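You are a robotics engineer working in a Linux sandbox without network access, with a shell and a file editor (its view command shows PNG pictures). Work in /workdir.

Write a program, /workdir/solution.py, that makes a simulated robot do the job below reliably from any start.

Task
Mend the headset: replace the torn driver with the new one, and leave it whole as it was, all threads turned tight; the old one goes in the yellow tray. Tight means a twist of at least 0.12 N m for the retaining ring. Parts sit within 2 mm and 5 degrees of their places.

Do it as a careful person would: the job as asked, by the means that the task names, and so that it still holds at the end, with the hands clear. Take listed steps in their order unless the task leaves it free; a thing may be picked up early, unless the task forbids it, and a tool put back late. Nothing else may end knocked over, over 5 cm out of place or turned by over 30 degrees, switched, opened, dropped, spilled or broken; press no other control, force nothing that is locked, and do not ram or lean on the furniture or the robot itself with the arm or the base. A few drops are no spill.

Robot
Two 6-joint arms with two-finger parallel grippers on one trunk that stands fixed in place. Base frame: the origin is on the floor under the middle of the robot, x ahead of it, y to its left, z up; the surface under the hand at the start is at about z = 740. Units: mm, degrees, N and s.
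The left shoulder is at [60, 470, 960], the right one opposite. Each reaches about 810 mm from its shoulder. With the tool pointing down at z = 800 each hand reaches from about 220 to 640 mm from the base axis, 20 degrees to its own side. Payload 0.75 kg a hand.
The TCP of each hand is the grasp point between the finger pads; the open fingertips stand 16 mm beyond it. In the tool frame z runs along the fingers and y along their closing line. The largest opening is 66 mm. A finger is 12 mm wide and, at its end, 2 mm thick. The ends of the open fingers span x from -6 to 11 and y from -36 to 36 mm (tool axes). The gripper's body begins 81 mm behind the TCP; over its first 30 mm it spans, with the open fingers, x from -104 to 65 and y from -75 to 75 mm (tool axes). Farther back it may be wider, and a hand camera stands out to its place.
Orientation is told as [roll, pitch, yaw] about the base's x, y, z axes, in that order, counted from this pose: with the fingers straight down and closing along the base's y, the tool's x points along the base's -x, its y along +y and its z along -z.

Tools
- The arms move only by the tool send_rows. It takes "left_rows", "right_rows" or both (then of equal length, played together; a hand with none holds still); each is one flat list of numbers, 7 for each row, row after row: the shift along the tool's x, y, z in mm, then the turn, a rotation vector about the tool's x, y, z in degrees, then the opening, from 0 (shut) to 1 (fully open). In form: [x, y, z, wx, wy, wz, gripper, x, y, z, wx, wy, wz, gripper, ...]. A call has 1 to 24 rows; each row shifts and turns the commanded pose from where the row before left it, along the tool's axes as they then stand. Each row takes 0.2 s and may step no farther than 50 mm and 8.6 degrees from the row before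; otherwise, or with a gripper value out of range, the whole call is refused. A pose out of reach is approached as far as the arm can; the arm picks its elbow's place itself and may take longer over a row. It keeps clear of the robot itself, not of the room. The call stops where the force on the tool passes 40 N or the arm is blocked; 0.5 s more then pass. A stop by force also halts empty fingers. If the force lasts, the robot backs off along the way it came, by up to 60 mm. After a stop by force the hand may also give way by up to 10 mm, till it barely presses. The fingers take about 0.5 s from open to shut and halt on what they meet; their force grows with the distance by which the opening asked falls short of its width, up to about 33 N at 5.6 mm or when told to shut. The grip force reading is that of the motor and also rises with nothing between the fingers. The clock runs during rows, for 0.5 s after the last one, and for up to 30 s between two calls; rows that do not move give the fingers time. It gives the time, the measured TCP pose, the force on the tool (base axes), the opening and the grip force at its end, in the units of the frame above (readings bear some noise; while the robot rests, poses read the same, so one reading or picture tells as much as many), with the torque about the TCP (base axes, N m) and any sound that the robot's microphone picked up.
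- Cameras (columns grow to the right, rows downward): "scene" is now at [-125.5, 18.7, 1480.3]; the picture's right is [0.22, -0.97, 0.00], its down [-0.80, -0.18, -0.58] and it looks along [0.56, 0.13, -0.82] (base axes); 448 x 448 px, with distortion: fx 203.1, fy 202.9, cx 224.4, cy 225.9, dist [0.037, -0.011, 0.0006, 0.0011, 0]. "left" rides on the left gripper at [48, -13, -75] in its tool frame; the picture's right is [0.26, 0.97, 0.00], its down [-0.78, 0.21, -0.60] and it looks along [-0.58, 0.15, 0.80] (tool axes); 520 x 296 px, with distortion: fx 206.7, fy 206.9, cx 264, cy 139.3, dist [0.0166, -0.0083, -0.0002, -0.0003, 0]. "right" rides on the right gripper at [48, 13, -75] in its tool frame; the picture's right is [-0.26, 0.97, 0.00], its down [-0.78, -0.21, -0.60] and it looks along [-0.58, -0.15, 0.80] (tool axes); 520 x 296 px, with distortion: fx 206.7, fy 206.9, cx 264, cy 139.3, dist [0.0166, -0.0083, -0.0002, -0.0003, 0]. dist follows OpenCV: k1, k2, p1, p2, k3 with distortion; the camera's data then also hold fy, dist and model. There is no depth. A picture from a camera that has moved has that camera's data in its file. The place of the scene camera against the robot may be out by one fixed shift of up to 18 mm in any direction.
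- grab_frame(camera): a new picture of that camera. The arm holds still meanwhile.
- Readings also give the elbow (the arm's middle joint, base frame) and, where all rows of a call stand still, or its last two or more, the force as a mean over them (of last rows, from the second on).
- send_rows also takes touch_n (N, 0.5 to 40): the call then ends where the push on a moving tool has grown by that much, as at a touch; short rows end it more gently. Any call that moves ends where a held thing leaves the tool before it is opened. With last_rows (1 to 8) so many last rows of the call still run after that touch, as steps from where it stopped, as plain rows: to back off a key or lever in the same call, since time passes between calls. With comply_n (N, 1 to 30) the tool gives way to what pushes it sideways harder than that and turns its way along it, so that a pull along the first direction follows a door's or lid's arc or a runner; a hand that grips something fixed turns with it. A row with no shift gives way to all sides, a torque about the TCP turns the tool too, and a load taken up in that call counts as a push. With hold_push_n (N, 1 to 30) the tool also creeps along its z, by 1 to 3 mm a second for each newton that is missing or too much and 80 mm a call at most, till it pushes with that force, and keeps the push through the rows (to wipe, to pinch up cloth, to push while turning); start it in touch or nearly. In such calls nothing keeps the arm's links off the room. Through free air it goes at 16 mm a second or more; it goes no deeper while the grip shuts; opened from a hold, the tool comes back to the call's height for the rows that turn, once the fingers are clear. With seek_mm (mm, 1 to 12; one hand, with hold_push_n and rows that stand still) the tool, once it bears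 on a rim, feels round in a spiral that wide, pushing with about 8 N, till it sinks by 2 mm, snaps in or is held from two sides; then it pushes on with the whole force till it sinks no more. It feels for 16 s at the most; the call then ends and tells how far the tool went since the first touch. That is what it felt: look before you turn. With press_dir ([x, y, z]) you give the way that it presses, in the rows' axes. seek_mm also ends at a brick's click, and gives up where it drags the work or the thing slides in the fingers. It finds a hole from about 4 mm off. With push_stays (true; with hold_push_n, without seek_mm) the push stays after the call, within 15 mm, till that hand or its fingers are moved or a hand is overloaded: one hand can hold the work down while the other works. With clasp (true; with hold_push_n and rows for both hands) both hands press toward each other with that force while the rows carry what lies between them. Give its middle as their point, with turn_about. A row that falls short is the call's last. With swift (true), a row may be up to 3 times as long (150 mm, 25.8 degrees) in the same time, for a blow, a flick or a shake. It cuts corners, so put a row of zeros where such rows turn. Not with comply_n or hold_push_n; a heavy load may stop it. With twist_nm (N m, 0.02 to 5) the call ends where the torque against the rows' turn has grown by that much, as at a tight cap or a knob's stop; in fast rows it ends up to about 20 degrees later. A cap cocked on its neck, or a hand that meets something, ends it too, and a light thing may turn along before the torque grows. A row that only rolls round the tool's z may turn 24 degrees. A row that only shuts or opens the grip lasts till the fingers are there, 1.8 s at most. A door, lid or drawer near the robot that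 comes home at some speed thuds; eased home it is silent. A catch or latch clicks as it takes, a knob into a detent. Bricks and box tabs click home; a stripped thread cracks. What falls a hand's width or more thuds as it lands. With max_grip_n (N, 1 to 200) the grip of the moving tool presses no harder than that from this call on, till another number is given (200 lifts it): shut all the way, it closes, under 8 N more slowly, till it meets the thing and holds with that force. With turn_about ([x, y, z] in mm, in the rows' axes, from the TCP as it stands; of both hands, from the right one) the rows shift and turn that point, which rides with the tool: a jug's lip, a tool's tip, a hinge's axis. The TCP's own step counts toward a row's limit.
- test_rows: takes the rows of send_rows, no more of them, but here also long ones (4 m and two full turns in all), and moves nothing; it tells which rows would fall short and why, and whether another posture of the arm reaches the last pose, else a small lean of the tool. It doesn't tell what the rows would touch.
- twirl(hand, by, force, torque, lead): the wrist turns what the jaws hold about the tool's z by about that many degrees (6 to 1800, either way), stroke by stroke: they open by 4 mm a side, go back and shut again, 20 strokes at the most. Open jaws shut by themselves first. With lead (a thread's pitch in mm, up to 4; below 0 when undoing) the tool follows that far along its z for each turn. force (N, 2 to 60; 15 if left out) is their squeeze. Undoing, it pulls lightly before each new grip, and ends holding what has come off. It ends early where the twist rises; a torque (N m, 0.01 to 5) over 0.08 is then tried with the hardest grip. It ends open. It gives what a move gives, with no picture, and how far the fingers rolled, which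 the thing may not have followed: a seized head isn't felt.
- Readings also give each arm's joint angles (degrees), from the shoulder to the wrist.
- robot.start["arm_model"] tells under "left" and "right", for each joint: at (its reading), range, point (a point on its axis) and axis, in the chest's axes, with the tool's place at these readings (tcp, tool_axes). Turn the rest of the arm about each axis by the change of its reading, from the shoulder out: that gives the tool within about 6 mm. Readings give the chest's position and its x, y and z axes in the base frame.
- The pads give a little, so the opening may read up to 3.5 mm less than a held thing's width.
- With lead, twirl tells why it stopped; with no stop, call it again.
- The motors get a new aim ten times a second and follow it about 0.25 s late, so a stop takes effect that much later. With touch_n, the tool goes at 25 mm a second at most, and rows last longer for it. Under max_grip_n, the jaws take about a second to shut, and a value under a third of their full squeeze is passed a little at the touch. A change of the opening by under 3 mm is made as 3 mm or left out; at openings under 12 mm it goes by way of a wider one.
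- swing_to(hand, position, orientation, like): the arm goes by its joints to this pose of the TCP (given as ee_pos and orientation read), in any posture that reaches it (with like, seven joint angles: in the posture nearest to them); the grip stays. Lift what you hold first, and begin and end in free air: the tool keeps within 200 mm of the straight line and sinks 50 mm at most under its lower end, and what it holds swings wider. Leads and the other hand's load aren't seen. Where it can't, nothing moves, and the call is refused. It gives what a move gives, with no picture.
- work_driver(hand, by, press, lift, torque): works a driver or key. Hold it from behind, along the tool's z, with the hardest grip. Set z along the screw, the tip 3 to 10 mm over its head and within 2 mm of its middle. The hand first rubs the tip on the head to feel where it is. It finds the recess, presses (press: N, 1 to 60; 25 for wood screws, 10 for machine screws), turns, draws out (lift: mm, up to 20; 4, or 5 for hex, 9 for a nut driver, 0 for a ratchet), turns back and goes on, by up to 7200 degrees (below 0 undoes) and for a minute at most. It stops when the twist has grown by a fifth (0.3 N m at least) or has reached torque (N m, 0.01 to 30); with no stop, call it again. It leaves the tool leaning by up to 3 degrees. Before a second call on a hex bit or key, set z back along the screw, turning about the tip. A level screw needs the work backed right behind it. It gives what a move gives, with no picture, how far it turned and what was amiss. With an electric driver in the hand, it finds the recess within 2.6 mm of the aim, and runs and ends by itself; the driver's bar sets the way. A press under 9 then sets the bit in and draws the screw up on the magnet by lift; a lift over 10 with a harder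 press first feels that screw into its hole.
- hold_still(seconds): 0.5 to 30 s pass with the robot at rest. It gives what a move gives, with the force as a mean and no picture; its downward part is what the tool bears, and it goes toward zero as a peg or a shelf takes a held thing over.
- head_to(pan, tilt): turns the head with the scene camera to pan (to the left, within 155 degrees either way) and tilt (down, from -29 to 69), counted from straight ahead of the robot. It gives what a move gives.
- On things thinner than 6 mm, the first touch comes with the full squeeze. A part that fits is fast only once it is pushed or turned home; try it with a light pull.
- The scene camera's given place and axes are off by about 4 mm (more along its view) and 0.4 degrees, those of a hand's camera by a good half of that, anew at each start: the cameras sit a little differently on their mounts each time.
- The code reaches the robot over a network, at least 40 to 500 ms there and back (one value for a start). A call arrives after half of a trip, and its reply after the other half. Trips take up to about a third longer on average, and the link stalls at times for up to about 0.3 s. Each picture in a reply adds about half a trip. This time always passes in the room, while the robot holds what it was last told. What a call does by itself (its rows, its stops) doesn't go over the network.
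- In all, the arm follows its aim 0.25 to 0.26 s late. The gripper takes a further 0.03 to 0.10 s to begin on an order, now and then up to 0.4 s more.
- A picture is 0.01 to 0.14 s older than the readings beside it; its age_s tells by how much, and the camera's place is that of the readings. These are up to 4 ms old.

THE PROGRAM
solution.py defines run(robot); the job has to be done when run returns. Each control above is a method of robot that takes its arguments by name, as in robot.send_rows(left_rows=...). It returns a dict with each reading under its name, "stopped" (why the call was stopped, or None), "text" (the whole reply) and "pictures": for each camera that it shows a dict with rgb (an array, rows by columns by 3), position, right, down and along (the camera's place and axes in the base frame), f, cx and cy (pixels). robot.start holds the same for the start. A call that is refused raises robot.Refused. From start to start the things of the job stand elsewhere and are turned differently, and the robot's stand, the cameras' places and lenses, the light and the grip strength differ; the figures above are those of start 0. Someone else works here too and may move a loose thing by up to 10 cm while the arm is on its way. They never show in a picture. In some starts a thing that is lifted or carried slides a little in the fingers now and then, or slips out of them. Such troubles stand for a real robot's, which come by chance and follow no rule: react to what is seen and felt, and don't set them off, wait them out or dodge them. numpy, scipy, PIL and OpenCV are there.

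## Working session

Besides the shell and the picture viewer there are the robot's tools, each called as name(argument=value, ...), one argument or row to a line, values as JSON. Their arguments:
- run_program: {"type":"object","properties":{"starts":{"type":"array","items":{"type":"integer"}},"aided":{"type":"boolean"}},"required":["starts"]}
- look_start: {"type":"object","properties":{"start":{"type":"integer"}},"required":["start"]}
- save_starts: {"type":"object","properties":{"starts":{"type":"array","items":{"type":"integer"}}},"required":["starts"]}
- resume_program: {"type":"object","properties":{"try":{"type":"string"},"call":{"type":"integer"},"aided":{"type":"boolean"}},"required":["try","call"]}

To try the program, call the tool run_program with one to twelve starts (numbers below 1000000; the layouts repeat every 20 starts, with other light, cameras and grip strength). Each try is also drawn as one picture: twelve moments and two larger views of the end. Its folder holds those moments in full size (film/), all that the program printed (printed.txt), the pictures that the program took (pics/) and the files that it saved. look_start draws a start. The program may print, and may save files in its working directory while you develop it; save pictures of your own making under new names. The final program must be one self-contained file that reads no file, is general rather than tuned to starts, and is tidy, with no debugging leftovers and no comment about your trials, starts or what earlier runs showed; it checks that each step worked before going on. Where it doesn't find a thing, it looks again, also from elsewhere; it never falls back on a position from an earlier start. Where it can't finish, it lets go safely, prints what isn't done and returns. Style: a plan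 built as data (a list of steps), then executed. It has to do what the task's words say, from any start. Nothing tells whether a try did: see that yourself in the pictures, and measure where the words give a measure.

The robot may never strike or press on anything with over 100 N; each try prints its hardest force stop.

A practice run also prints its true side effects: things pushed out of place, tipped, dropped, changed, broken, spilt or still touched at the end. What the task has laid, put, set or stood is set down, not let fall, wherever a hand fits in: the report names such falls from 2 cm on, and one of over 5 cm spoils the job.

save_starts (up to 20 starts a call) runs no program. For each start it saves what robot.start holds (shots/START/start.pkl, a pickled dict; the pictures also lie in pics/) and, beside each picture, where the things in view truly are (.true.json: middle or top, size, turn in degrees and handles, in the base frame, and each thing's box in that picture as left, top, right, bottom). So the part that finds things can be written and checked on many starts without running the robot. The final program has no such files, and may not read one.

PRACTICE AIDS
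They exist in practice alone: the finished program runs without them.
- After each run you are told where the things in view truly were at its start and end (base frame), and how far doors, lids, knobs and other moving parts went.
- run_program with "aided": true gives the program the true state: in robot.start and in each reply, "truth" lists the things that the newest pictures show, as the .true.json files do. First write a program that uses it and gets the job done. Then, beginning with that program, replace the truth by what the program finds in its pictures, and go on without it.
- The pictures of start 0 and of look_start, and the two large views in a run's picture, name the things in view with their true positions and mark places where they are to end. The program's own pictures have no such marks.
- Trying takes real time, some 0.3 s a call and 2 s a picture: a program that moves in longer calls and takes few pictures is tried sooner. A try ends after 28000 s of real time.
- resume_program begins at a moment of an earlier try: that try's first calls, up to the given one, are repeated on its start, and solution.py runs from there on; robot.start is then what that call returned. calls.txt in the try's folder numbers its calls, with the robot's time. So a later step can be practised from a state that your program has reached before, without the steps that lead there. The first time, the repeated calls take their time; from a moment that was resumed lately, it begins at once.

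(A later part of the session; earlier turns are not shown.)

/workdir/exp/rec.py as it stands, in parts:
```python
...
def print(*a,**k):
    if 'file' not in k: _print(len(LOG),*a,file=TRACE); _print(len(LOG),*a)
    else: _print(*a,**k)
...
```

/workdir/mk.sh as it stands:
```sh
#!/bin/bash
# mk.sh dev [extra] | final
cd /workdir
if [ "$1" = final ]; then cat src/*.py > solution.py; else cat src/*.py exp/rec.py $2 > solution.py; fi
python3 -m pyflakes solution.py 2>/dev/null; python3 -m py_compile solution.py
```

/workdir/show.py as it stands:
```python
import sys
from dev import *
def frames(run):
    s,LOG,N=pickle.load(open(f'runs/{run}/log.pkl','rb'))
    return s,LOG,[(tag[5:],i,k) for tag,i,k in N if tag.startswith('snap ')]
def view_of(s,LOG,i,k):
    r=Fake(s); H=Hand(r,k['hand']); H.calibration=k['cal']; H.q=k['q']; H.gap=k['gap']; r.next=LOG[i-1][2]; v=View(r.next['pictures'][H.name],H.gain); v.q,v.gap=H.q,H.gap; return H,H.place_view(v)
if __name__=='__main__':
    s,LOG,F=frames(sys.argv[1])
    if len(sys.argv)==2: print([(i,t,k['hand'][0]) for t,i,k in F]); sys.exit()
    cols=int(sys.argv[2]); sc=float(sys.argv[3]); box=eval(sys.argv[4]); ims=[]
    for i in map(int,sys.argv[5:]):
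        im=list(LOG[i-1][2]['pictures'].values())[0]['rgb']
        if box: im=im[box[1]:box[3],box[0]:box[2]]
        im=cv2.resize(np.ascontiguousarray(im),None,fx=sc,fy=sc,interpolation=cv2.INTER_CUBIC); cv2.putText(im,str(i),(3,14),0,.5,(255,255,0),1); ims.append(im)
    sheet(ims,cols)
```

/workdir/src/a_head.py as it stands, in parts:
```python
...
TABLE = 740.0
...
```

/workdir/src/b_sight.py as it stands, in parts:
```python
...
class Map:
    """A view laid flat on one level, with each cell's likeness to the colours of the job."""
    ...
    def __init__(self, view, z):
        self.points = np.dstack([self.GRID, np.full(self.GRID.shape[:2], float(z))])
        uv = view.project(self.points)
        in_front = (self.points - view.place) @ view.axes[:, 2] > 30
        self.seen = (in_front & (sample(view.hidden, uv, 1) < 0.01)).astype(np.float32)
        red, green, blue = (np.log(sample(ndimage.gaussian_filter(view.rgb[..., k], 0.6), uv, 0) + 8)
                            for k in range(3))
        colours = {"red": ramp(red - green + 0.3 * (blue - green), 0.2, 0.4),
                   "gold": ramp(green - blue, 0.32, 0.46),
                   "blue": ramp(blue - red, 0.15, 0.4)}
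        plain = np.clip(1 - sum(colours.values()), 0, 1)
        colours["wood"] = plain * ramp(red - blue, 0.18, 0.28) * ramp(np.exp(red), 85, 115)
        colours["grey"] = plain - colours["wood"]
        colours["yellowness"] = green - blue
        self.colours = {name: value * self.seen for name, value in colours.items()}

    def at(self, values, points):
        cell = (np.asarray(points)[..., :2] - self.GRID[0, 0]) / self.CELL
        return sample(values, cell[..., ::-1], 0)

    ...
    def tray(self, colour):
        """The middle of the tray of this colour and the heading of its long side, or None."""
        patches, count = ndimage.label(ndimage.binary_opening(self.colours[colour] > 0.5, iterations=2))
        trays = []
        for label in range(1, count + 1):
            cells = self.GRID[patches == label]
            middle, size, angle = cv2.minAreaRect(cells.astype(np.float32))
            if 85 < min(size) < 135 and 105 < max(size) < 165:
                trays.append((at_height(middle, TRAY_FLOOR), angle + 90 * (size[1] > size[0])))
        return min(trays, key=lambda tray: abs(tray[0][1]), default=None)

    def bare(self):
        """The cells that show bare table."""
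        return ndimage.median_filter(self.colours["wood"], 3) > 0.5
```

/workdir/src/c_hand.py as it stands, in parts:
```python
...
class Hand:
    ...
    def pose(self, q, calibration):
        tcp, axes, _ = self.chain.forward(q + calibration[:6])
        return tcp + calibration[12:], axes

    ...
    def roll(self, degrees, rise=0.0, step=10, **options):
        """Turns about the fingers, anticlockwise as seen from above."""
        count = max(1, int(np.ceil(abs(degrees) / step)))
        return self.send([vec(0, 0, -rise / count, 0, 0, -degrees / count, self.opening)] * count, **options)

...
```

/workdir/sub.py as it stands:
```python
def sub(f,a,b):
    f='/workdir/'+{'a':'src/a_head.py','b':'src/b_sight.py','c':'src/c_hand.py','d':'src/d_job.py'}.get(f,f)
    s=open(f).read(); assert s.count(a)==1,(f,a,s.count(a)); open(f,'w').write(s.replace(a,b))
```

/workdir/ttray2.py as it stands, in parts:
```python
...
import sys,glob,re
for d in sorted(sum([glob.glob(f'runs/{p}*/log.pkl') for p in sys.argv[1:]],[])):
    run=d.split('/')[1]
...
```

View /workdir/v/a.png

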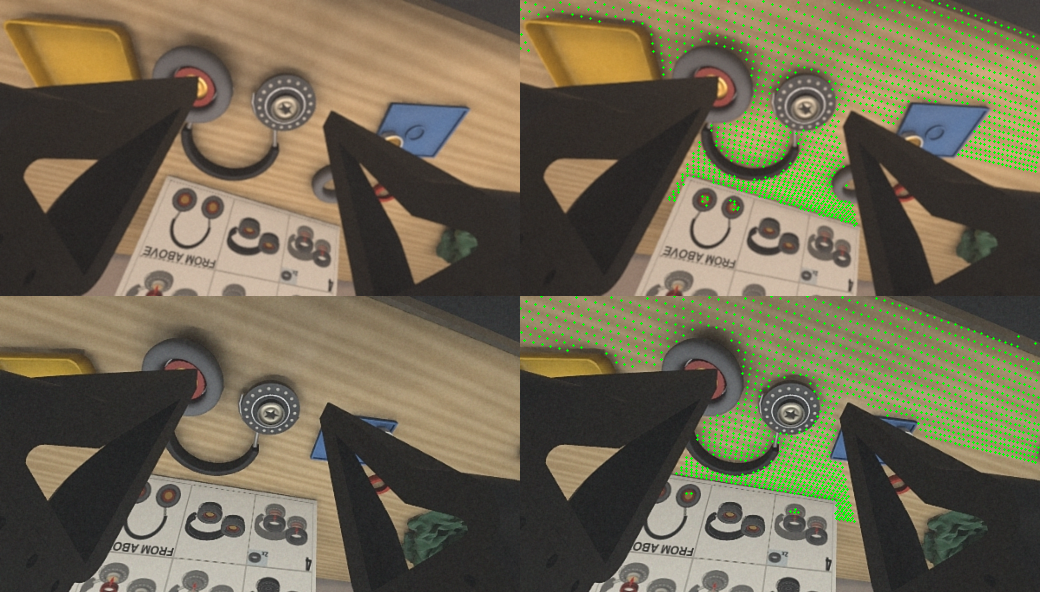

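```bash
cd /workdir && cat > ed21.py <<'E'
from sub import sub
sub('b','if 85 < min(size) < 135 and 105 < max(size) < 165:','if 85 < min(size) < 160 and 105 < max(size) < 180:')
sub('b','''        colours["yellowness"] = green - blue
''','''        colours["yellowness"], colours["light"] = green - blue, red
''')
sub('b','''        """The cells that show bare table."""
        return ndimage.median_filter(self.colours["wood"], 3) > 0.5
''','''        """The cells that show bare table.

        The floor may have the table's colour, so all before the table's edge is left out.
        That edge is a straight line across the view, along which the picture turns lighter.
        """
        light, seen = self.colours["light"], ndimage.minimum_filter1d(self.seen, 7, axis=0)
        rise = np.clip(np.roll(light, -2, 0) - np.roll(light, 2, 0), -0.4, 0.4) * seen
        x, slope, y = np.meshgrid(np.arange(160, 380, 2.0), np.linspace(-0.1, 0.1, 21),
                                  self.GRID[0, ::2, 1], indexing="ij")
        lines = np.stack([x + slope * y, y], -1)
        contrast = self.at(rise, lines).sum(-1) / (self.at(seen, lines).sum(-1) + 15)
        best = np.unravel_index(contrast.argmax(), contrast.shape)
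        edge = x[best][0] + slope[best][0] * self.GRID[..., 1] if contrast[best] > 0.15 else 0
        return (ndimage.median_filter(self.colours["wood"], 3) > 0.5) & (self.GRID[..., 0] > edge + 5)
''')
E
python3 ed21.py; ./mk.sh dev; cat dev.py | head -30; cat > tedge.py <<'E'
from dev import *
from show import frames,view_of
import sys,glob
def edge(v):
    self=Map(v,TABLE)
    light, seen = self.colours["light"], ndimage.minimum_filter1d(self.seen, 7, axis=0)
    rise = np.clip(np.roll(light, -2, 0) - np.roll(light, 2, 0), -0.4, 0.4) * seen
    x, slope, y = np.meshgrid(np.arange(160, 380, 2.0), np.linspace(-0.1, 0.1, 21), self.GRID[0, ::2, 1], indexing="ij")
    lines = np.stack([x + slope * y, y], -1)
    sc = self.at(rise, lines).sum(-1) / (self.at(seen, lines).sum(-1) + 15)
    i,j=np.unravel_index(sc.argmax(),sc.shape)
    other=sc[abs(x[:,0,0]-x[i,0,0])>35].max()
    return '%.0f/%.2f(%.2f,%.2f)'%(x[i,j,0],slope[i,j,0],sc.max(),other)
for d in sorted(sum([glob.glob(f'runs/{p}*/log.pkl') for p in sys.argv[1:]],[])):
    run=d.split('/')[1]
    s,LOG,F=frames(run)
    out=[]
    for t,i,k in F:
        if k['hand']=='left' and k['gap']>60:
            H,v=view_of(s,LOG,i,k)
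            if H.pose(k['q'],k['cal'])[0][2]>940: out.append(edge(v))
    print(run[2:],*out[:5])
E
python3 tedge.py 023 016 018
```

```text
import glob,pickle
def load(*parts):
    ns={}
    exec(compile(''.join(open(f).read() for f in parts or sorted(glob.glob('/workdir/src/*.py'))),'sol','exec'),ns); return ns
globals().update({k:v for k,v in load().items() if not k.startswith('__')})
np.set_printoptions(precision=2,suppress=True,linewidth=220)
def draw(view,sights=(),s=2,box=None):
    im=np.clip(view.rgb,0,255).astype(np.uint8).copy(); edge=(view.hidden>0)^ndimage.binary_erosion(view.hidden>0,border_value=1); im[edge]=(0,120,255)
    im=cv2.resize(im,None,fx=s,fy=s,interpolation=cv2.INTER_CUBIC)
    for si in sights:
        for _,uv,_,_,_ in si.edges():
            for q in uv: cv2.circle(im,tuple(np.round((q+.5)*s-.5).astype(int).tolist()),1,(0,255,0),-1)
    return im if box is None else im[box[1]*s:box[3]*s,box[0]*s:box[2]*s]
def sheet(ims,cols,dst='/workdir/v/a.png'):
    h=max(i.shape[0] for i in ims);w=max(i.shape[1] for i in ims)
    ims=[np.pad(i,((0,h-i.shape[0]),(0,w-i.shape[1]),(0,0))) for i in ims]+[np.zeros((h,w,3),np.uint8)]*(-len(ims)%cols)
    cv2.imwrite(dst,np.vstack([np.hstack(ims[i:i+cols]) for i in range(0,len(ims),cols)])[...,::-1])
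class Fake:
    def __init__(s,start): s.start=start; s.next=None
    def hold_still(s,seconds): raise KeyError
    def grab_frame(s,camera): return s.next
6_start26
6_start27 284/-0.01(0.35,0.14) 282/0.00(0.31,0.14) 278/0.00(0.34,0.26) 282/0.00(0.30,0.14)
6_start28 234/-0.02(0.31,0.25) 234/-0.02(0.30,0.25) 232/-0.01(0.34,0.25) 234/-0.02(0.30,0.25)
6_start30 224/0.02(0.33,0.18) 224/0.02(0.32,0.19) 228/0.02(0.34,0.22) 224/0.02(0.33,0.18)
6_start31 234/0.00(0.31,0.26) 234/0.00(0.31,0.25) 230/0.01(0.34,0.17) 234/0.00(0.31,0.26)
6_start32
6_start33 284/-0.01(0.35,0.15) 284/-0.01(0.35,0.14) 282/0.00(0.36,0.20) 284/-0.01(0.35,0.14)
6_start35 226/0.00(0.29,0.27) 222/0.01(0.29,0.26) 222/0.01(0.33,0.19) 222/0.01(0.29,0.26) 230/0.00(0.17,0.16)
6_start36 238/-0.01(0.32,0.23) 238/-0.01(0.32,0.22) 234/-0.01(0.34,0.19) 238/-0.01(0.32,0.22)
6_start37 292/-0.02(0.35,0.13) 290/-0.02(0.35,0.13) 288/-0.02(0.36,0.26) 294/-0.03(0.35,0.14)
6_start38 234/0.01(0.31,0.21) 232/0.01(0.31,0.20) 234/0.01(0.34,0.26) 236/0.00(0.30,0.23)
6_start39 190/0.01(0.27,0.22) 190/0.01(0.26,0.22) 172/0.05(0.28,0.22) 190/0.01(0.26,0.22)
8_start21 284/-0.01(0.35,0.15) 280/0.00(0.35,0.15) 280/0.00(0.35,0.15) 282/-0.01(0.36,0.27) 286/-0.02(0.32,0.06)
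8_start22 172/0.03(0.13,0.12) 188/0.00(0.11,0.11) 164/0.03(0.23,0.18) 182/0.01(0.12,0.11)
8_start23 246/-0.02(0.32,0.18) 246/-0.02(0.31,0.17) 246/-0.01(0.34,0.29) 246/-0.02(0.31,0.18)
8_start24 222/0.00(0.28,0.15) 224/0.00(0.28,0.16) 224/0.00(0.30,0.23) 222/0.00(0.29,0.15)
8_start25 230/0.00(0.32,0.22) 230/0.00(0.32,0.22) 226/0.00(0.33,0.20) 230/0.00(0.32,0.21)
8_start26 286/-0.03(0.34,0.19) 286/-0.03(0.34,0.19) 282/-0.02(0.36,0.25) 286/-0.03(0.34,0.19)
8_start29 180/0.00(0.11,0.10) 182/0.00(0.11,0.10) 174/-0.02(0.23,0.09) 180/0.00(0.11,0.10)
8_start34 242/-0.02(0.27,0.24) 242/-0.02(0.26,0.24) 242/-0.02(0.34,0.24) 252/-0.04(0.27,0.25)
8_start40 270/0.00(0.34,0.17) 270/0.00(0.34,0.17) 272/0.01(0.36,0.24) 270/0.00(0.34,0.16) 270/0.00(0.27,0.21)
8_start41 284/-0.01(0.35,0.15) 284/-0.01(0.35,0.14) 286/-0.01(0.35,0.14) 282/0.00(0.35,0.15) 284/-0.01(0.36,0.22)
8_start47 284/-0.01(0.35,0.15) 280/0.00(0.33,0.18) 284/-0.01(0.35,0.14) 282/0.00(0.36,0.23) 282/-0.01(0.35,0.15)
8_start49 188/-0.01(0.14,0.13) 188/-0.01(0.14,0.13) 170/0.00(0.24,0.12) 172/0.02(0.14,0.13)
3_start21 284/0.00(0.35,0.15) 284/0.00(0.35,0.16) 284/0.00(0.36,0.27) 286/0.00(0.36,0.27) 284/0.00(0.35,0.15)
3_start41
3_start42 168/0.04(0.13,0.11) 168/0.04(0.12,0.11) 170/0.00(0.25,0.14) 168/0.04(0.13,0.13) 180/-0.01(0.25,0.21)
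3_start44 222/0.00(0.32,0.18) 230/-0.02(0.32,0.21) 224/-0.01(0.33,0.17) 222/0.00(0.31,0.18)
3_start46 288/-0.03(0.34,0.18) 288/-0.03(0.33,0.18) 284/-0.02(0.36,0.23) 282/-0.02(0.36,0.24) 288/-0.03(0.34,0.18)
3_start47 284/-0.01(0.35,0.16) 288/-0.02(0.33,0.21) 284/-0.01(0.35,0.15) 284/0.00(0.36,0.25) 284/0.00(0.36,0.25)
3_start48 232/-0.01(0.30,0.23) 226/0.00(0.30,0.20) 232/-0.01(0.34,0.25) 226/0.00(0.30,0.20)
3_start50 232/0.00(0.33,0.19) 232/0.00(0.33,0.17) 232/0.00(0.34,0.26) 232/0.00(0.33,0.17)
3_start51 238/-0.01(0.31,0.25) 238/-0.01(0.31,0.25) 232/0.00(0.34,0.23) 232/0.00(0.34,0.23) 238/-0.01(0.31,0.24)
3_start52 278/-0.01(0.34,0.15) 278/-0.01(0.34,0.15) 280/0.00(0.36,0.24) 272/0.00(0.34,0.13) 270/0.01(0.30,0.16)
3_start61 282/0.00(0.35,0.15) 282/0.00(0.35,0.14) 282/0.00(0.36,0.27) 284/0.00(0.36,0.25) 282/0.00(0.35,0.15)
3_start81
```

```bash
cd /workdir && ls && wc -l src/*.py && cat mk.sh && cat src/a_head.py
```

```text
__pycache__
cal0.pkl
cal3.pkl
cal5.pkl
dev.py
drift.py
drift2.py
dump.py
ed18.py
ed19.py
ed20.py
ed21.py
exp
exp_head.py
fitlag.py
ins.py
kin0.py
lags.py
lib0.py
lib1.py
mk.sh
mont.py
moved.py
pics
pre.py
raw.py
reach.py
res.py
resid.py
runs
shots
show.py
solution.py
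solution_dev_bak.py
spots.py
src
src_bak13
src_bak17
start0
sub.py
sv.py
t1.py
t10.py
t11.py
t12.py
t13.py
t14.py
t15.py
t16.py
t17.py
t18.py
t19.py
t2.py
t20.py
t21.py
t22.py
t3.py
t4.py
t5.py
t6.py
t7.py
t8.py
t9.py
tbare.py
tc2.py
tcups.py
tedge.py
tq.py
tr.sh
tsv.py
ttray.py
ttray2.py
uns.py
up.py
v
vis0.py
   93 src/a_head.py
  383 src/b_sight.py
  328 src/c_hand.py
  705 src/d_job.py
 1509 total
#!/bin/bash
# mk.sh dev [extra] | final
cd /workdir
if [ "$1" = final ]; then cat src/*.py > solution.py; else cat src/*.py exp/rec.py $2 > solution.py; fi
python3 -m pyflakes solution.py 2>/dev/null; python3 -m py_compile solution.py
"""Mend the headset: swap the torn driver for the new one and close the cup up again.

Each arm first calibrates itself on the headset with its own camera. From then on every
thing is measured from close by before it is gripped, measured again in the fingers, and
looked at once more after it has been let go. Units: mm, degrees, N.
"""
import contextlib
import itertools

import cv2
import numpy as np
from scipy import ndimage
from scipy.optimize import least_squares
from scipy.spatial.transform import Rotation

UP = np.array([0.0, 0.0, 1.0])
DOWN_POSE = np.diag([-1.0, 1.0, -1.0])
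FULL_GAP = 66.0
TIP = 16.0
TIP_X = 3.0

TABLE = 740.0
CUP_SPACING = 124.0
TRAY_FLOOR = TABLE + 4.0
CUP_FACE = TABLE + 24.9
DRIVER_TOP = TABLE + 35.6
RING_TOP = TABLE + 38.3
PAD_TOP = TABLE + 50.0
CLEAR_HEIGHT = TABLE + 90.0


class Trouble(Exception):
    """A step did not have the effect that it should have."""


class OutOfReach(Trouble):
    """An arm cannot get to a pose."""


# ---------------------------------------------------------------- geometry

def vec(*values):
    return np.array(values, float)


def unit(v):
    return v / np.linalg.norm(v, axis=-1, keepdims=True)


def flat(v):
    return vec(v[0], v[1], 0)


def at_height(v, z):
    return vec(v[0], v[1], z)


def apart(a, b):
    """Distance between two points as seen from above."""
    return float(np.hypot(a[0] - b[0], a[1] - b[1]))


def turn(rotation_vector):
    return Rotation.from_rotvec(rotation_vector, degrees=True).as_matrix()


def turn_vector(matrix):
    return Rotation.from_matrix(matrix).as_rotvec(degrees=True)


def heading(v):
    return float(np.degrees(np.arctan2(v[1], v[0])))


def bearing(degrees):
    return vec(np.cos(np.radians(degrees)), np.sin(np.radians(degrees)), 0)


def steps(shift, stride, rotation, angle):
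    """How many equal steps a shift and a turn take."""
    return int(np.ceil(max(np.linalg.norm(shift) / stride, np.linalg.norm(rotation) / angle, 1)))


def nearest_rotation(matrix):
    u, _, vt = np.linalg.svd(matrix)
    return u @ vt


def tool_axes(yaw=0.0, lean=0.0, towards=0.0):
    """Fingers down, turned by yaw, with the wrist leaning over towards a heading."""
    return turn(lean * bearing(towards + 90)) @ turn(yaw * UP) @ DOWN_POSE
```

```bash
cd /workdir && cat src/b_sight.py
```

```text
# ---------------------------------------------------------------- pictures

WOOD = vec(190, 155, 120)
CHANNELS = {"red": vec(1, -1.6, 0.6), "warm": vec(1, 0, -1), "light": vec(1, 1, 1) / 3}


def sample(image, uv, outside=np.nan):
    return ndimage.map_coordinates(image, [uv[..., 1], uv[..., 0]], order=1, cval=outside)


class View:
    """A picture with the place and axes of its camera."""

    def __init__(self, picture, gain=1.0):
        self.rgb = np.asarray(picture["rgb"], np.float32) * np.float32(gain)
        self.place = np.array(picture["position"], float)
        self.axes = nearest_rotation(np.array([picture[k] for k in ("right", "down", "along")]).T)
        self.focal = vec(picture["f"], picture.get("fy", picture["f"]))
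        self.middle = vec(picture["cx"], picture["cy"])
        self.lens = np.array(picture.get("dist", np.zeros(5)), float)
        self.hidden = np.zeros(self.rgb.shape[:2], np.float32)
        self.channels = {}

    def channel(self, name):
        if name not in self.channels:
            self.channels[name] = (self.rgb @ CHANNELS[name]).astype(np.float32)
        return self.channels[name]

    def pixel(self, local):
        depth = np.maximum(local[..., 2], 1e-3)
        x, y = np.clip(local[..., 0] / depth, -2, 2), np.clip(local[..., 1] / depth, -2, 2)
        k1, k2, p1, p2, k3 = self.lens
        r = np.minimum(x * x + y * y, 3.0)
        swell = 1 + r * (k1 + r * (k2 + r * k3))
        bent = np.stack([x * swell + 2 * p1 * x * y + p2 * (r + 2 * x * x),
                         y * swell + 2 * p2 * x * y + p1 * (r + 2 * y * y)], -1)
        return bent * self.focal + self.middle

    def project(self, points):
        return self.pixel((points - self.place) @ self.axes)

    def on_plane(self, uv, z):
        """Where the rays through these pixels meet the level z."""
        uv = np.asarray(uv, float)
        ray = np.concatenate([(uv - self.middle) / self.focal, np.ones(uv.shape[:-1] + (1,))], -1)
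        for _ in range(6):
            ray[..., :2] += (uv - self.pixel(ray)) / self.focal
        ray = ray @ self.axes.T
        return self.place + ray * ((z - self.place[2]) / np.minimum(ray[..., 2:], -1e-3))

    def hide(self, points, margin=3):
        """Marks the part of the picture that the hull of these points covers."""
        mask = np.zeros(self.hidden.shape, np.uint8)
        cv2.fillConvexPoly(mask, cv2.convexHull(np.round(self.project(points)).astype(np.int32)), 1)
        mask = cv2.dilate(mask, np.ones((2 * margin + 1,) * 2, np.uint8))
        self.hidden = np.maximum(self.hidden, mask)

    def white_balance(self):
        """The gains that give the table's wood its usual colour."""
        x, y = np.meshgrid(np.arange(260, 560, 4.0), np.arange(-350, 500, 4.0))
        uv = self.project(np.stack([x.ravel(), y.ravel(), np.full(x.size, TABLE)], -1))
        colours = np.stack([sample(self.rgb[..., k], uv) for k in range(3)], -1)
        colours = colours[np.isfinite(colours[:, 0])]
        colours = colours[(colours[:, 0] > 1.2 * colours[:, 2]) & (colours[:, 0] > 70)]
        return WOOD / np.median(colours, axis=0) if len(colours) > 50 else np.ones(3)


def scene_view(reply):
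    picture = reply["pictures"]["scene"]
    return View(picture, View(picture).white_balance())


# ---------------------------------------------------------------- outlines
# A shape is a function of the eye's place (in the shape's own axes) that gives its visible
# edges: (points, outward directions, tangents, colour channel, sign of the outward step).

def rim(profile, eye, channel, sign, centre=(0, 0, 0), hole=False, keep=None, count=72):
    """The silhouette of a round body with a profile of (radius, height) pairs."""
    profile = np.array(profile, float)
    angle = np.arange(count) * 2 * np.pi / count
    outward = np.stack([np.cos(angle), np.sin(angle), np.zeros(count)], -1)
    eye = eye - centre
    facing = outward @ eye
    slope = (profile[:, 0] - facing[:, None]) / np.maximum(eye[2] - profile[:, 1], 1.0)
    edge = profile[slope.argmin(1) if hole else slope.argmax(1)]
    points = centre + edge[:, :1] * outward + edge[:, 1:] * UP
    use = np.ones(count, bool) if keep is None else (facing > keep[0]) & (facing < keep[1])
    return points[use], outward[use], np.cross(UP, outward)[use], channel, sign


def quarter(radius, height, across, up):
    angle = np.radians(np.linspace(0, 90, 10))
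    return np.stack([radius + across * np.cos(angle), height + up * np.sin(angle)], -1)


FAR = 1e4
PAD_OUTSIDE = quarter(42.9, -9.8, 6.1, 9.8)


def ring_in_pad_shape(eye, centre=(0, 0, 0)):
    return [rim([(25.9, 0)], eye, "red", -1, centre, keep=(-FAR, 20)),
            rim([(17.1, 0)], eye, "red", 1, centre, keep=(17, FAR))]


def closed_cup_shape(eye, centre=(0, 0, 0)):
    """A cup with ring and pad, from the middle of the ring's top."""
    return ring_in_pad_shape(eye, centre) + [
        rim(PAD_OUTSIDE + [0, PAD_TOP - RING_TOP], eye, "warm", 1, centre, keep=(-FAR, 45))]


def headset_shape(eye):
    return [edge for side in (-1, 1)
            for edge in closed_cup_shape(eye, vec(0, side * CUP_SPACING / 2, 0))]


def cup_face_shape(eye):
    """A cup without its pad, from the middle of its circle of dots."""
    dots = [rim([(2.35, 0)], eye, "light", -1, 36.43 * bearing(angle), count=8)[:3]
            for angle in range(10, 360, 20)]
    return [(*map(np.vstack, zip(*dots)), "light", -1),
            rim([(43.9, -0.7)], eye, "warm", 1, keep=(-FAR, 30))]


def ring_shape(eye):
    return [rim([(25.9, 0)], eye, "red", -1, keep=(-FAR, 22)),
            rim([(17.03, 0)], eye, "red", 1, keep=(17, FAR)),
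            rim([(17.03, -0.4)], eye, "red", 1, keep=(-FAR, 5))]


def new_driver_shape(eye):
    return [rim([(20, 0)], eye, "light", -1),
            rim([(17.06, 0)], eye, "warm", -1, keep=(17, FAR)),
            rim([(17.36, 0)], eye, "light", 1, keep=(-FAR, 10))]


def torn_driver_shape(eye):
    return [rim([(20, 0), (20, -10)], eye, "warm", 1)]


def torn_driver_on_cup_shape(eye):
    return [rim([(20, 0)], eye, "light", -1), rim([(17.36, 0)], eye, "light", 1, keep=(-FAR, 10))]


def pad_on_cup_shape(eye):
    return [rim(np.vstack([PAD_OUTSIDE, PAD_OUTSIDE * [1, -1] - [0, 26]]), eye, "warm", 1, count=120)]


def pad_shape(eye):
    return pad_on_cup_shape(eye) + [rim([(28.7, -7)], eye, "warm", -1, keep=(20, FAR))]


def finger_corners(gap, side, length):
    """The wedge at the end of a finger, in the tool's axes."""
    return np.array([[x, side * y, TIP - back] for back in (0, length)
                     for x in (-1.92 - 0.355 * back, 7.87 + 0.2 * back)
                     for y in (gap / 2 + 0.04 + 0.097 * back, gap / 2 + 2.25 + 0.437 * back)])


def finger_root(gap, side):
    return np.array([[x, side * (gap / 2 + y), z] for x, y, z in itertools.product(
        (-25, 24), (4, 43), (-36, -52))])


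def open_fingers_shape(eye):
    edges = []
    for side in (-1, 1):
        corners = finger_corners(FULL_GAP, side, 24)
        seen = (corners - eye)[:, :2] / (corners - eye)[:, 2:]
        hull = cv2.convexHull(seen.astype(np.float32), returnPoints=False)[:, 0]
        for i, j in zip(hull, np.roll(hull, 1)):
            if min(i, j) > 3 or i ^ j == 1:
                continue
            part = np.linspace(0.25, 0.75, 6) if max(i, j) < 4 else np.linspace(0.12, 0.88, 14)
            points = corners[i] + part[:, None] * (corners[j] - corners[i])
            tangent = unit(corners[j] - corners[i])
            outward = unit(np.cross(tangent, points[0] - eye))
            outward *= np.sign(outward @ (points[0] - corners.mean(0)))
            edges.append((points, np.tile(outward, (len(part), 1)),
                          np.tile(tangent, (len(part), 1)), "light", 1))
    return edges


class Sighting:
    """A shape's pose as fitted to a picture, and how well the picture bears it out."""

    def __init__(self, view, shape, centre, axes=np.eye(3)):
        self.view, self.shape = view, shape
        self.centre, self.axes = np.array(centre, float), axes
        self.matched, self.share, self.information = 0, 0.0, np.zeros((6, 6))

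    def edges(self):
        """The shape's edges: points in the room, their pixels and normals in the picture."""
        view = self.view
        for points, outward, tangent, channel, sign in self.shape(
                self.axes.T @ (view.place - self.centre)):
            if not len(points):
                continue
            points = self.centre + points @ self.axes.T
            uv = view.project(points)
            along = view.project(points + 0.1 * tangent @ self.axes.T) - uv
            normal = unit(np.stack([along[:, 1], -along[:, 0]], -1) + 1e-9)
            out = view.project(points + 0.1 * outward @ self.axes.T) - uv
            normal *= np.where((normal * out).sum(1) < 0, -1, 1)[:, None]
            yield points, uv, normal, channel, sign

    def sweep(self, reach, step=1.5):
        """Moves the shape within its own plane to where its edges match best."""
        span = np.arange(-reach, reach + step / 2, step)
        shifts = np.array([(x, y, 0) for x in span for y in span if np.hypot(x, y) <= reach])
        shifts = shifts @ self.axes.T
        score = np.zeros(len(shifts))
        height, width = self.view.hidden.shape
        for points, _, normal, channel, sign in self.edges():
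            slopes = [ndimage.gaussian_filter(self.view.channel(channel), 1.6, order=order)
                      * (1 - self.view.hidden) for order in ((0, 1), (1, 0))]
            points, normal = points[::2], normal[::2]
            uv = np.round(self.view.project(points + shifts[:, None])).astype(int)
            u, v = np.clip(uv[..., 0], 0, width - 1), np.clip(uv[..., 1], 0, height - 1)
            step_up = sign * (slopes[0][v, u] * normal[:, 0] + slopes[1][v, u] * normal[:, 1])
            score += (np.tanh(step_up / 6) * (u == uv[..., 0]) * (v == uv[..., 1])).sum(1)
        self.centre = self.centre + shifts[score.argmax()]
        return self

    def matches(self, window):
        """For each edge point in sight, the strongest step of colour across it."""
        offsets = np.arange(-window - 2, window + 2.01, 0.25)
        found, expected = [np.zeros((0, 7))], 0
        for points, uv, normal, channel, sign in self.edges():
            line = uv[:, None] + offsets[:, None] * normal[:, None]
            along = np.stack([-normal[:, 1], normal[:, 0]], -1)[:, None]
            image = self.view.channel(channel)
            values = np.mean([sample(image, line + k * along) for k in (-1, 0, 1)], 0)
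            in_sight = np.isfinite(values).all(1) & (sample(self.view.hidden, uv, 1) < 0.01)
            slope = np.nan_to_num(4 * sign * ndimage.gaussian_filter1d(values, 3, order=1))
            best = slope[:, 7:-7].argmax(1) + 7
            before, peak, after = (slope[np.arange(len(uv)), best + k] for k in (-1, 0, 1))
            good = in_sight & (peak > 3.5) & (peak >= before) & (peak >= after)
            shift = offsets[best] + (before - after) / 8 / np.minimum(before - 2 * peak + after, -1e-6)
            found.append(np.hstack([points, uv + shift[:, None] * normal, normal])[good])
            expected += in_sight.sum()
        return np.vstack(found), expected

    def refine(self, spread, windows=(5, 3, 2, 2)):
        """Fits the pose; spread says how far each of its six parts is likely to be out."""
        prior = np.diag(1 / np.array(spread, float) ** 2)
        moved = np.zeros(6)
        for window in windows:
            found, expected = self.matches(window)
            points, target, normal = found[:, :3], found[:, 3:5], found[:, 5:]

            def miss(change):
                shifted = self.centre + change[:3] + (points - self.centre) @ turn(change[3:]).T
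                return ((self.view.project(shifted) - target) * normal).sum(1)

            start = miss(np.zeros(6))
            slope = np.array([(miss(0.01 * e) - start) / 0.01 for e in np.eye(6)]).T
            change = np.zeros(6)
            for scale in (1.0, 0.5, 0.3, 0.2, 0.2):
                weight = 1 / (1 + ((start + slope @ change) / (scale * window)) ** 2) / 0.6 ** 2
                self.information = slope.T @ (slope * weight[:, None])
                change = -np.linalg.solve(self.information + prior,
                                          slope.T @ (start * weight) + prior @ moved)
            self.matched = int((abs(miss(change)) < 0.8).sum())
            self.share = self.matched / max(expected, 1)
            self.centre, self.axes = self.centre + change[:3], turn(change[3:]) @ self.axes
            moved += change
        return self

    def sure(self, count=40, share=0.6):
        return self.matched >= count and self.share >= share


# ---------------------------------------------------------------- looking over the table
# A pattern says what a thing looks like from above: (colour, from radius, to radius, weight).

CLOSED_CUP = ("red", 19, 25, 0.6), ("grey", 33, 45, 0.4)
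ANY_CUP = ("grey", 31, 42, 1), ("wood", 0, 20, -1)


def ramp(value, low, high):
    return np.clip((value - low) / (high - low), 0, 1)


class Map:
    """A view laid flat on one level, with each cell's likeness to the colours of the job."""

    CELL = 2.5
    GRID = np.stack(np.meshgrid(np.arange(150, 640, CELL), np.arange(-640, 640, CELL),
                                indexing="ij"), -1)

    def __init__(self, view, z):
        self.points = np.dstack([self.GRID, np.full(self.GRID.shape[:2], float(z))])
        uv = view.project(self.points)
        in_front = (self.points - view.place) @ view.axes[:, 2] > 30
        self.seen = (in_front & (sample(view.hidden, uv, 1) < 0.01)).astype(np.float32)
        red, green, blue = (np.log(sample(ndimage.gaussian_filter(view.rgb[..., k], 0.6), uv, 0) + 8)
                            for k in range(3))
        colours = {"red": ramp(red - green + 0.3 * (blue - green), 0.2, 0.4),
                   "gold": ramp(green - blue, 0.32, 0.46),
                   "blue": ramp(blue - red, 0.15, 0.4)}
        plain = np.clip(1 - sum(colours.values()), 0, 1)
        colours["wood"] = plain * ramp(red - blue, 0.18, 0.28) * ramp(np.exp(red), 85, 115)
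        colours["grey"] = plain - colours["wood"]
        colours["yellowness"], colours["light"] = green - blue, red
        self.colours = {name: value * self.seen for name, value in colours.items()}

    def at(self, values, points):
        cell = (np.asarray(points)[..., :2] - self.GRID[0, 0]) / self.CELL
        return sample(values, cell[..., ::-1], 0)

    def match(self, pattern):
        """How well the pattern fits at each cell, from 0 to 1."""
        score = 0
        for colour, inner, outer, weight in pattern:
            span = np.arange(-(outer // self.CELL), outer // self.CELL + 1) * self.CELL
            radius = np.hypot(span[:, None], span)
            kernel = ((radius >= inner) & (radius <= outer)).astype(np.float32)
            total, seen = (cv2.filter2D(layer, -1, kernel / kernel.sum())
                           for layer in (self.colours[colour], self.seen))
            score = score + weight * total / np.maximum(seen, 0.7)
        return score

    def distance(self, point):
        return np.linalg.norm(self.GRID - point[:2], axis=-1)

    def share_around(self, colour, point, radius):
        """How much of a circle round a point has this colour, as far as it is seen."""
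        circle = np.array([point + radius * bearing(angle) for angle in range(0, 360, 10)])
        return self.at(self.colours[colour], circle).sum() / max(self.at(self.seen, circle).sum(), 6)

    def best(self, pattern, near, avoid):
        """The place not far from near, and not at one to avoid, that fits best, or None."""
        distance = self.distance(near)
        score = self.match(pattern) * (distance < 300)
        for place, radius in avoid:
            score *= self.distance(place) > radius
        cell = np.unravel_index((score - distance / 2000).argmax(), score.shape)
        return self.points[cell] if score[cell] > 0.55 else None

    def cups(self, way=None):
        """The good cup and the other one, or None. Way leads roughly from the first to the second."""
        closed = self.match(CLOSED_CUP)
        other = closed if way is None else self.match(ANY_CUP)
        angles = np.arange(0, 360, 3) if way is None else heading(way) + np.arange(-39, 40, 3)
        firsts = self.points[closed > max(0.68, closed.max() - 0.15)]
        if not len(firsts):
            return None
        seconds = firsts[:, None] + CUP_SPACING * np.array([bearing(angle) for angle in angles])
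        score = self.at(closed, firsts)[:, None] + self.at(other, seconds)
        i, j = np.unravel_index(score.argmax(), score.shape)
        pair = [firsts[i], seconds[i, j]]
        if way is None:
            pair.sort(key=lambda cup: -self.at(self.match((("yellowness", 0, 11, 1),)), [cup])[0])
        return pair if self.at(other, seconds)[i, j] > 0.55 else None

    def tray(self, colour):
        """The middle of the tray of this colour and the heading of its long side, or None."""
        patches, count = ndimage.label(ndimage.binary_opening(self.colours[colour] > 0.5, iterations=2))
        trays = []
        for label in range(1, count + 1):
            cells = self.GRID[patches == label]
            middle, size, angle = cv2.minAreaRect(cells.astype(np.float32))
            if 85 < min(size) < 160 and 105 < max(size) < 180:
                trays.append((at_height(middle, TRAY_FLOOR), angle + 90 * (size[1] > size[0])))
        return min(trays, key=lambda tray: abs(tray[0][1]), default=None)

    def bare(self):
        """The cells that show bare table.

        The floor may have the table's colour, so all before the table's edge is left out.
        That edge is a straight line across the view, along which the picture turns lighter.
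        """
        light, seen = self.colours["light"], ndimage.minimum_filter1d(self.seen, 7, axis=0)
        rise = np.clip(np.roll(light, -2, 0) - np.roll(light, 2, 0), -0.4, 0.4) * seen
        x, slope, y = np.meshgrid(np.arange(160, 380, 2.0), np.linspace(-0.1, 0.1, 21),
                                  self.GRID[0, ::2, 1], indexing="ij")
        lines = np.stack([x + slope * y, y], -1)
        contrast = self.at(rise, lines).sum(-1) / (self.at(seen, lines).sum(-1) + 15)
        best = np.unravel_index(contrast.argmax(), contrast.shape)
        edge = x[best][0] + slope[best][0] * self.GRID[..., 1] if contrast[best] > 0.15 else 0
        return (ndimage.median_filter(self.colours["wood"], 3) > 0.5) & (self.GRID[..., 0] > edge + 5)
```

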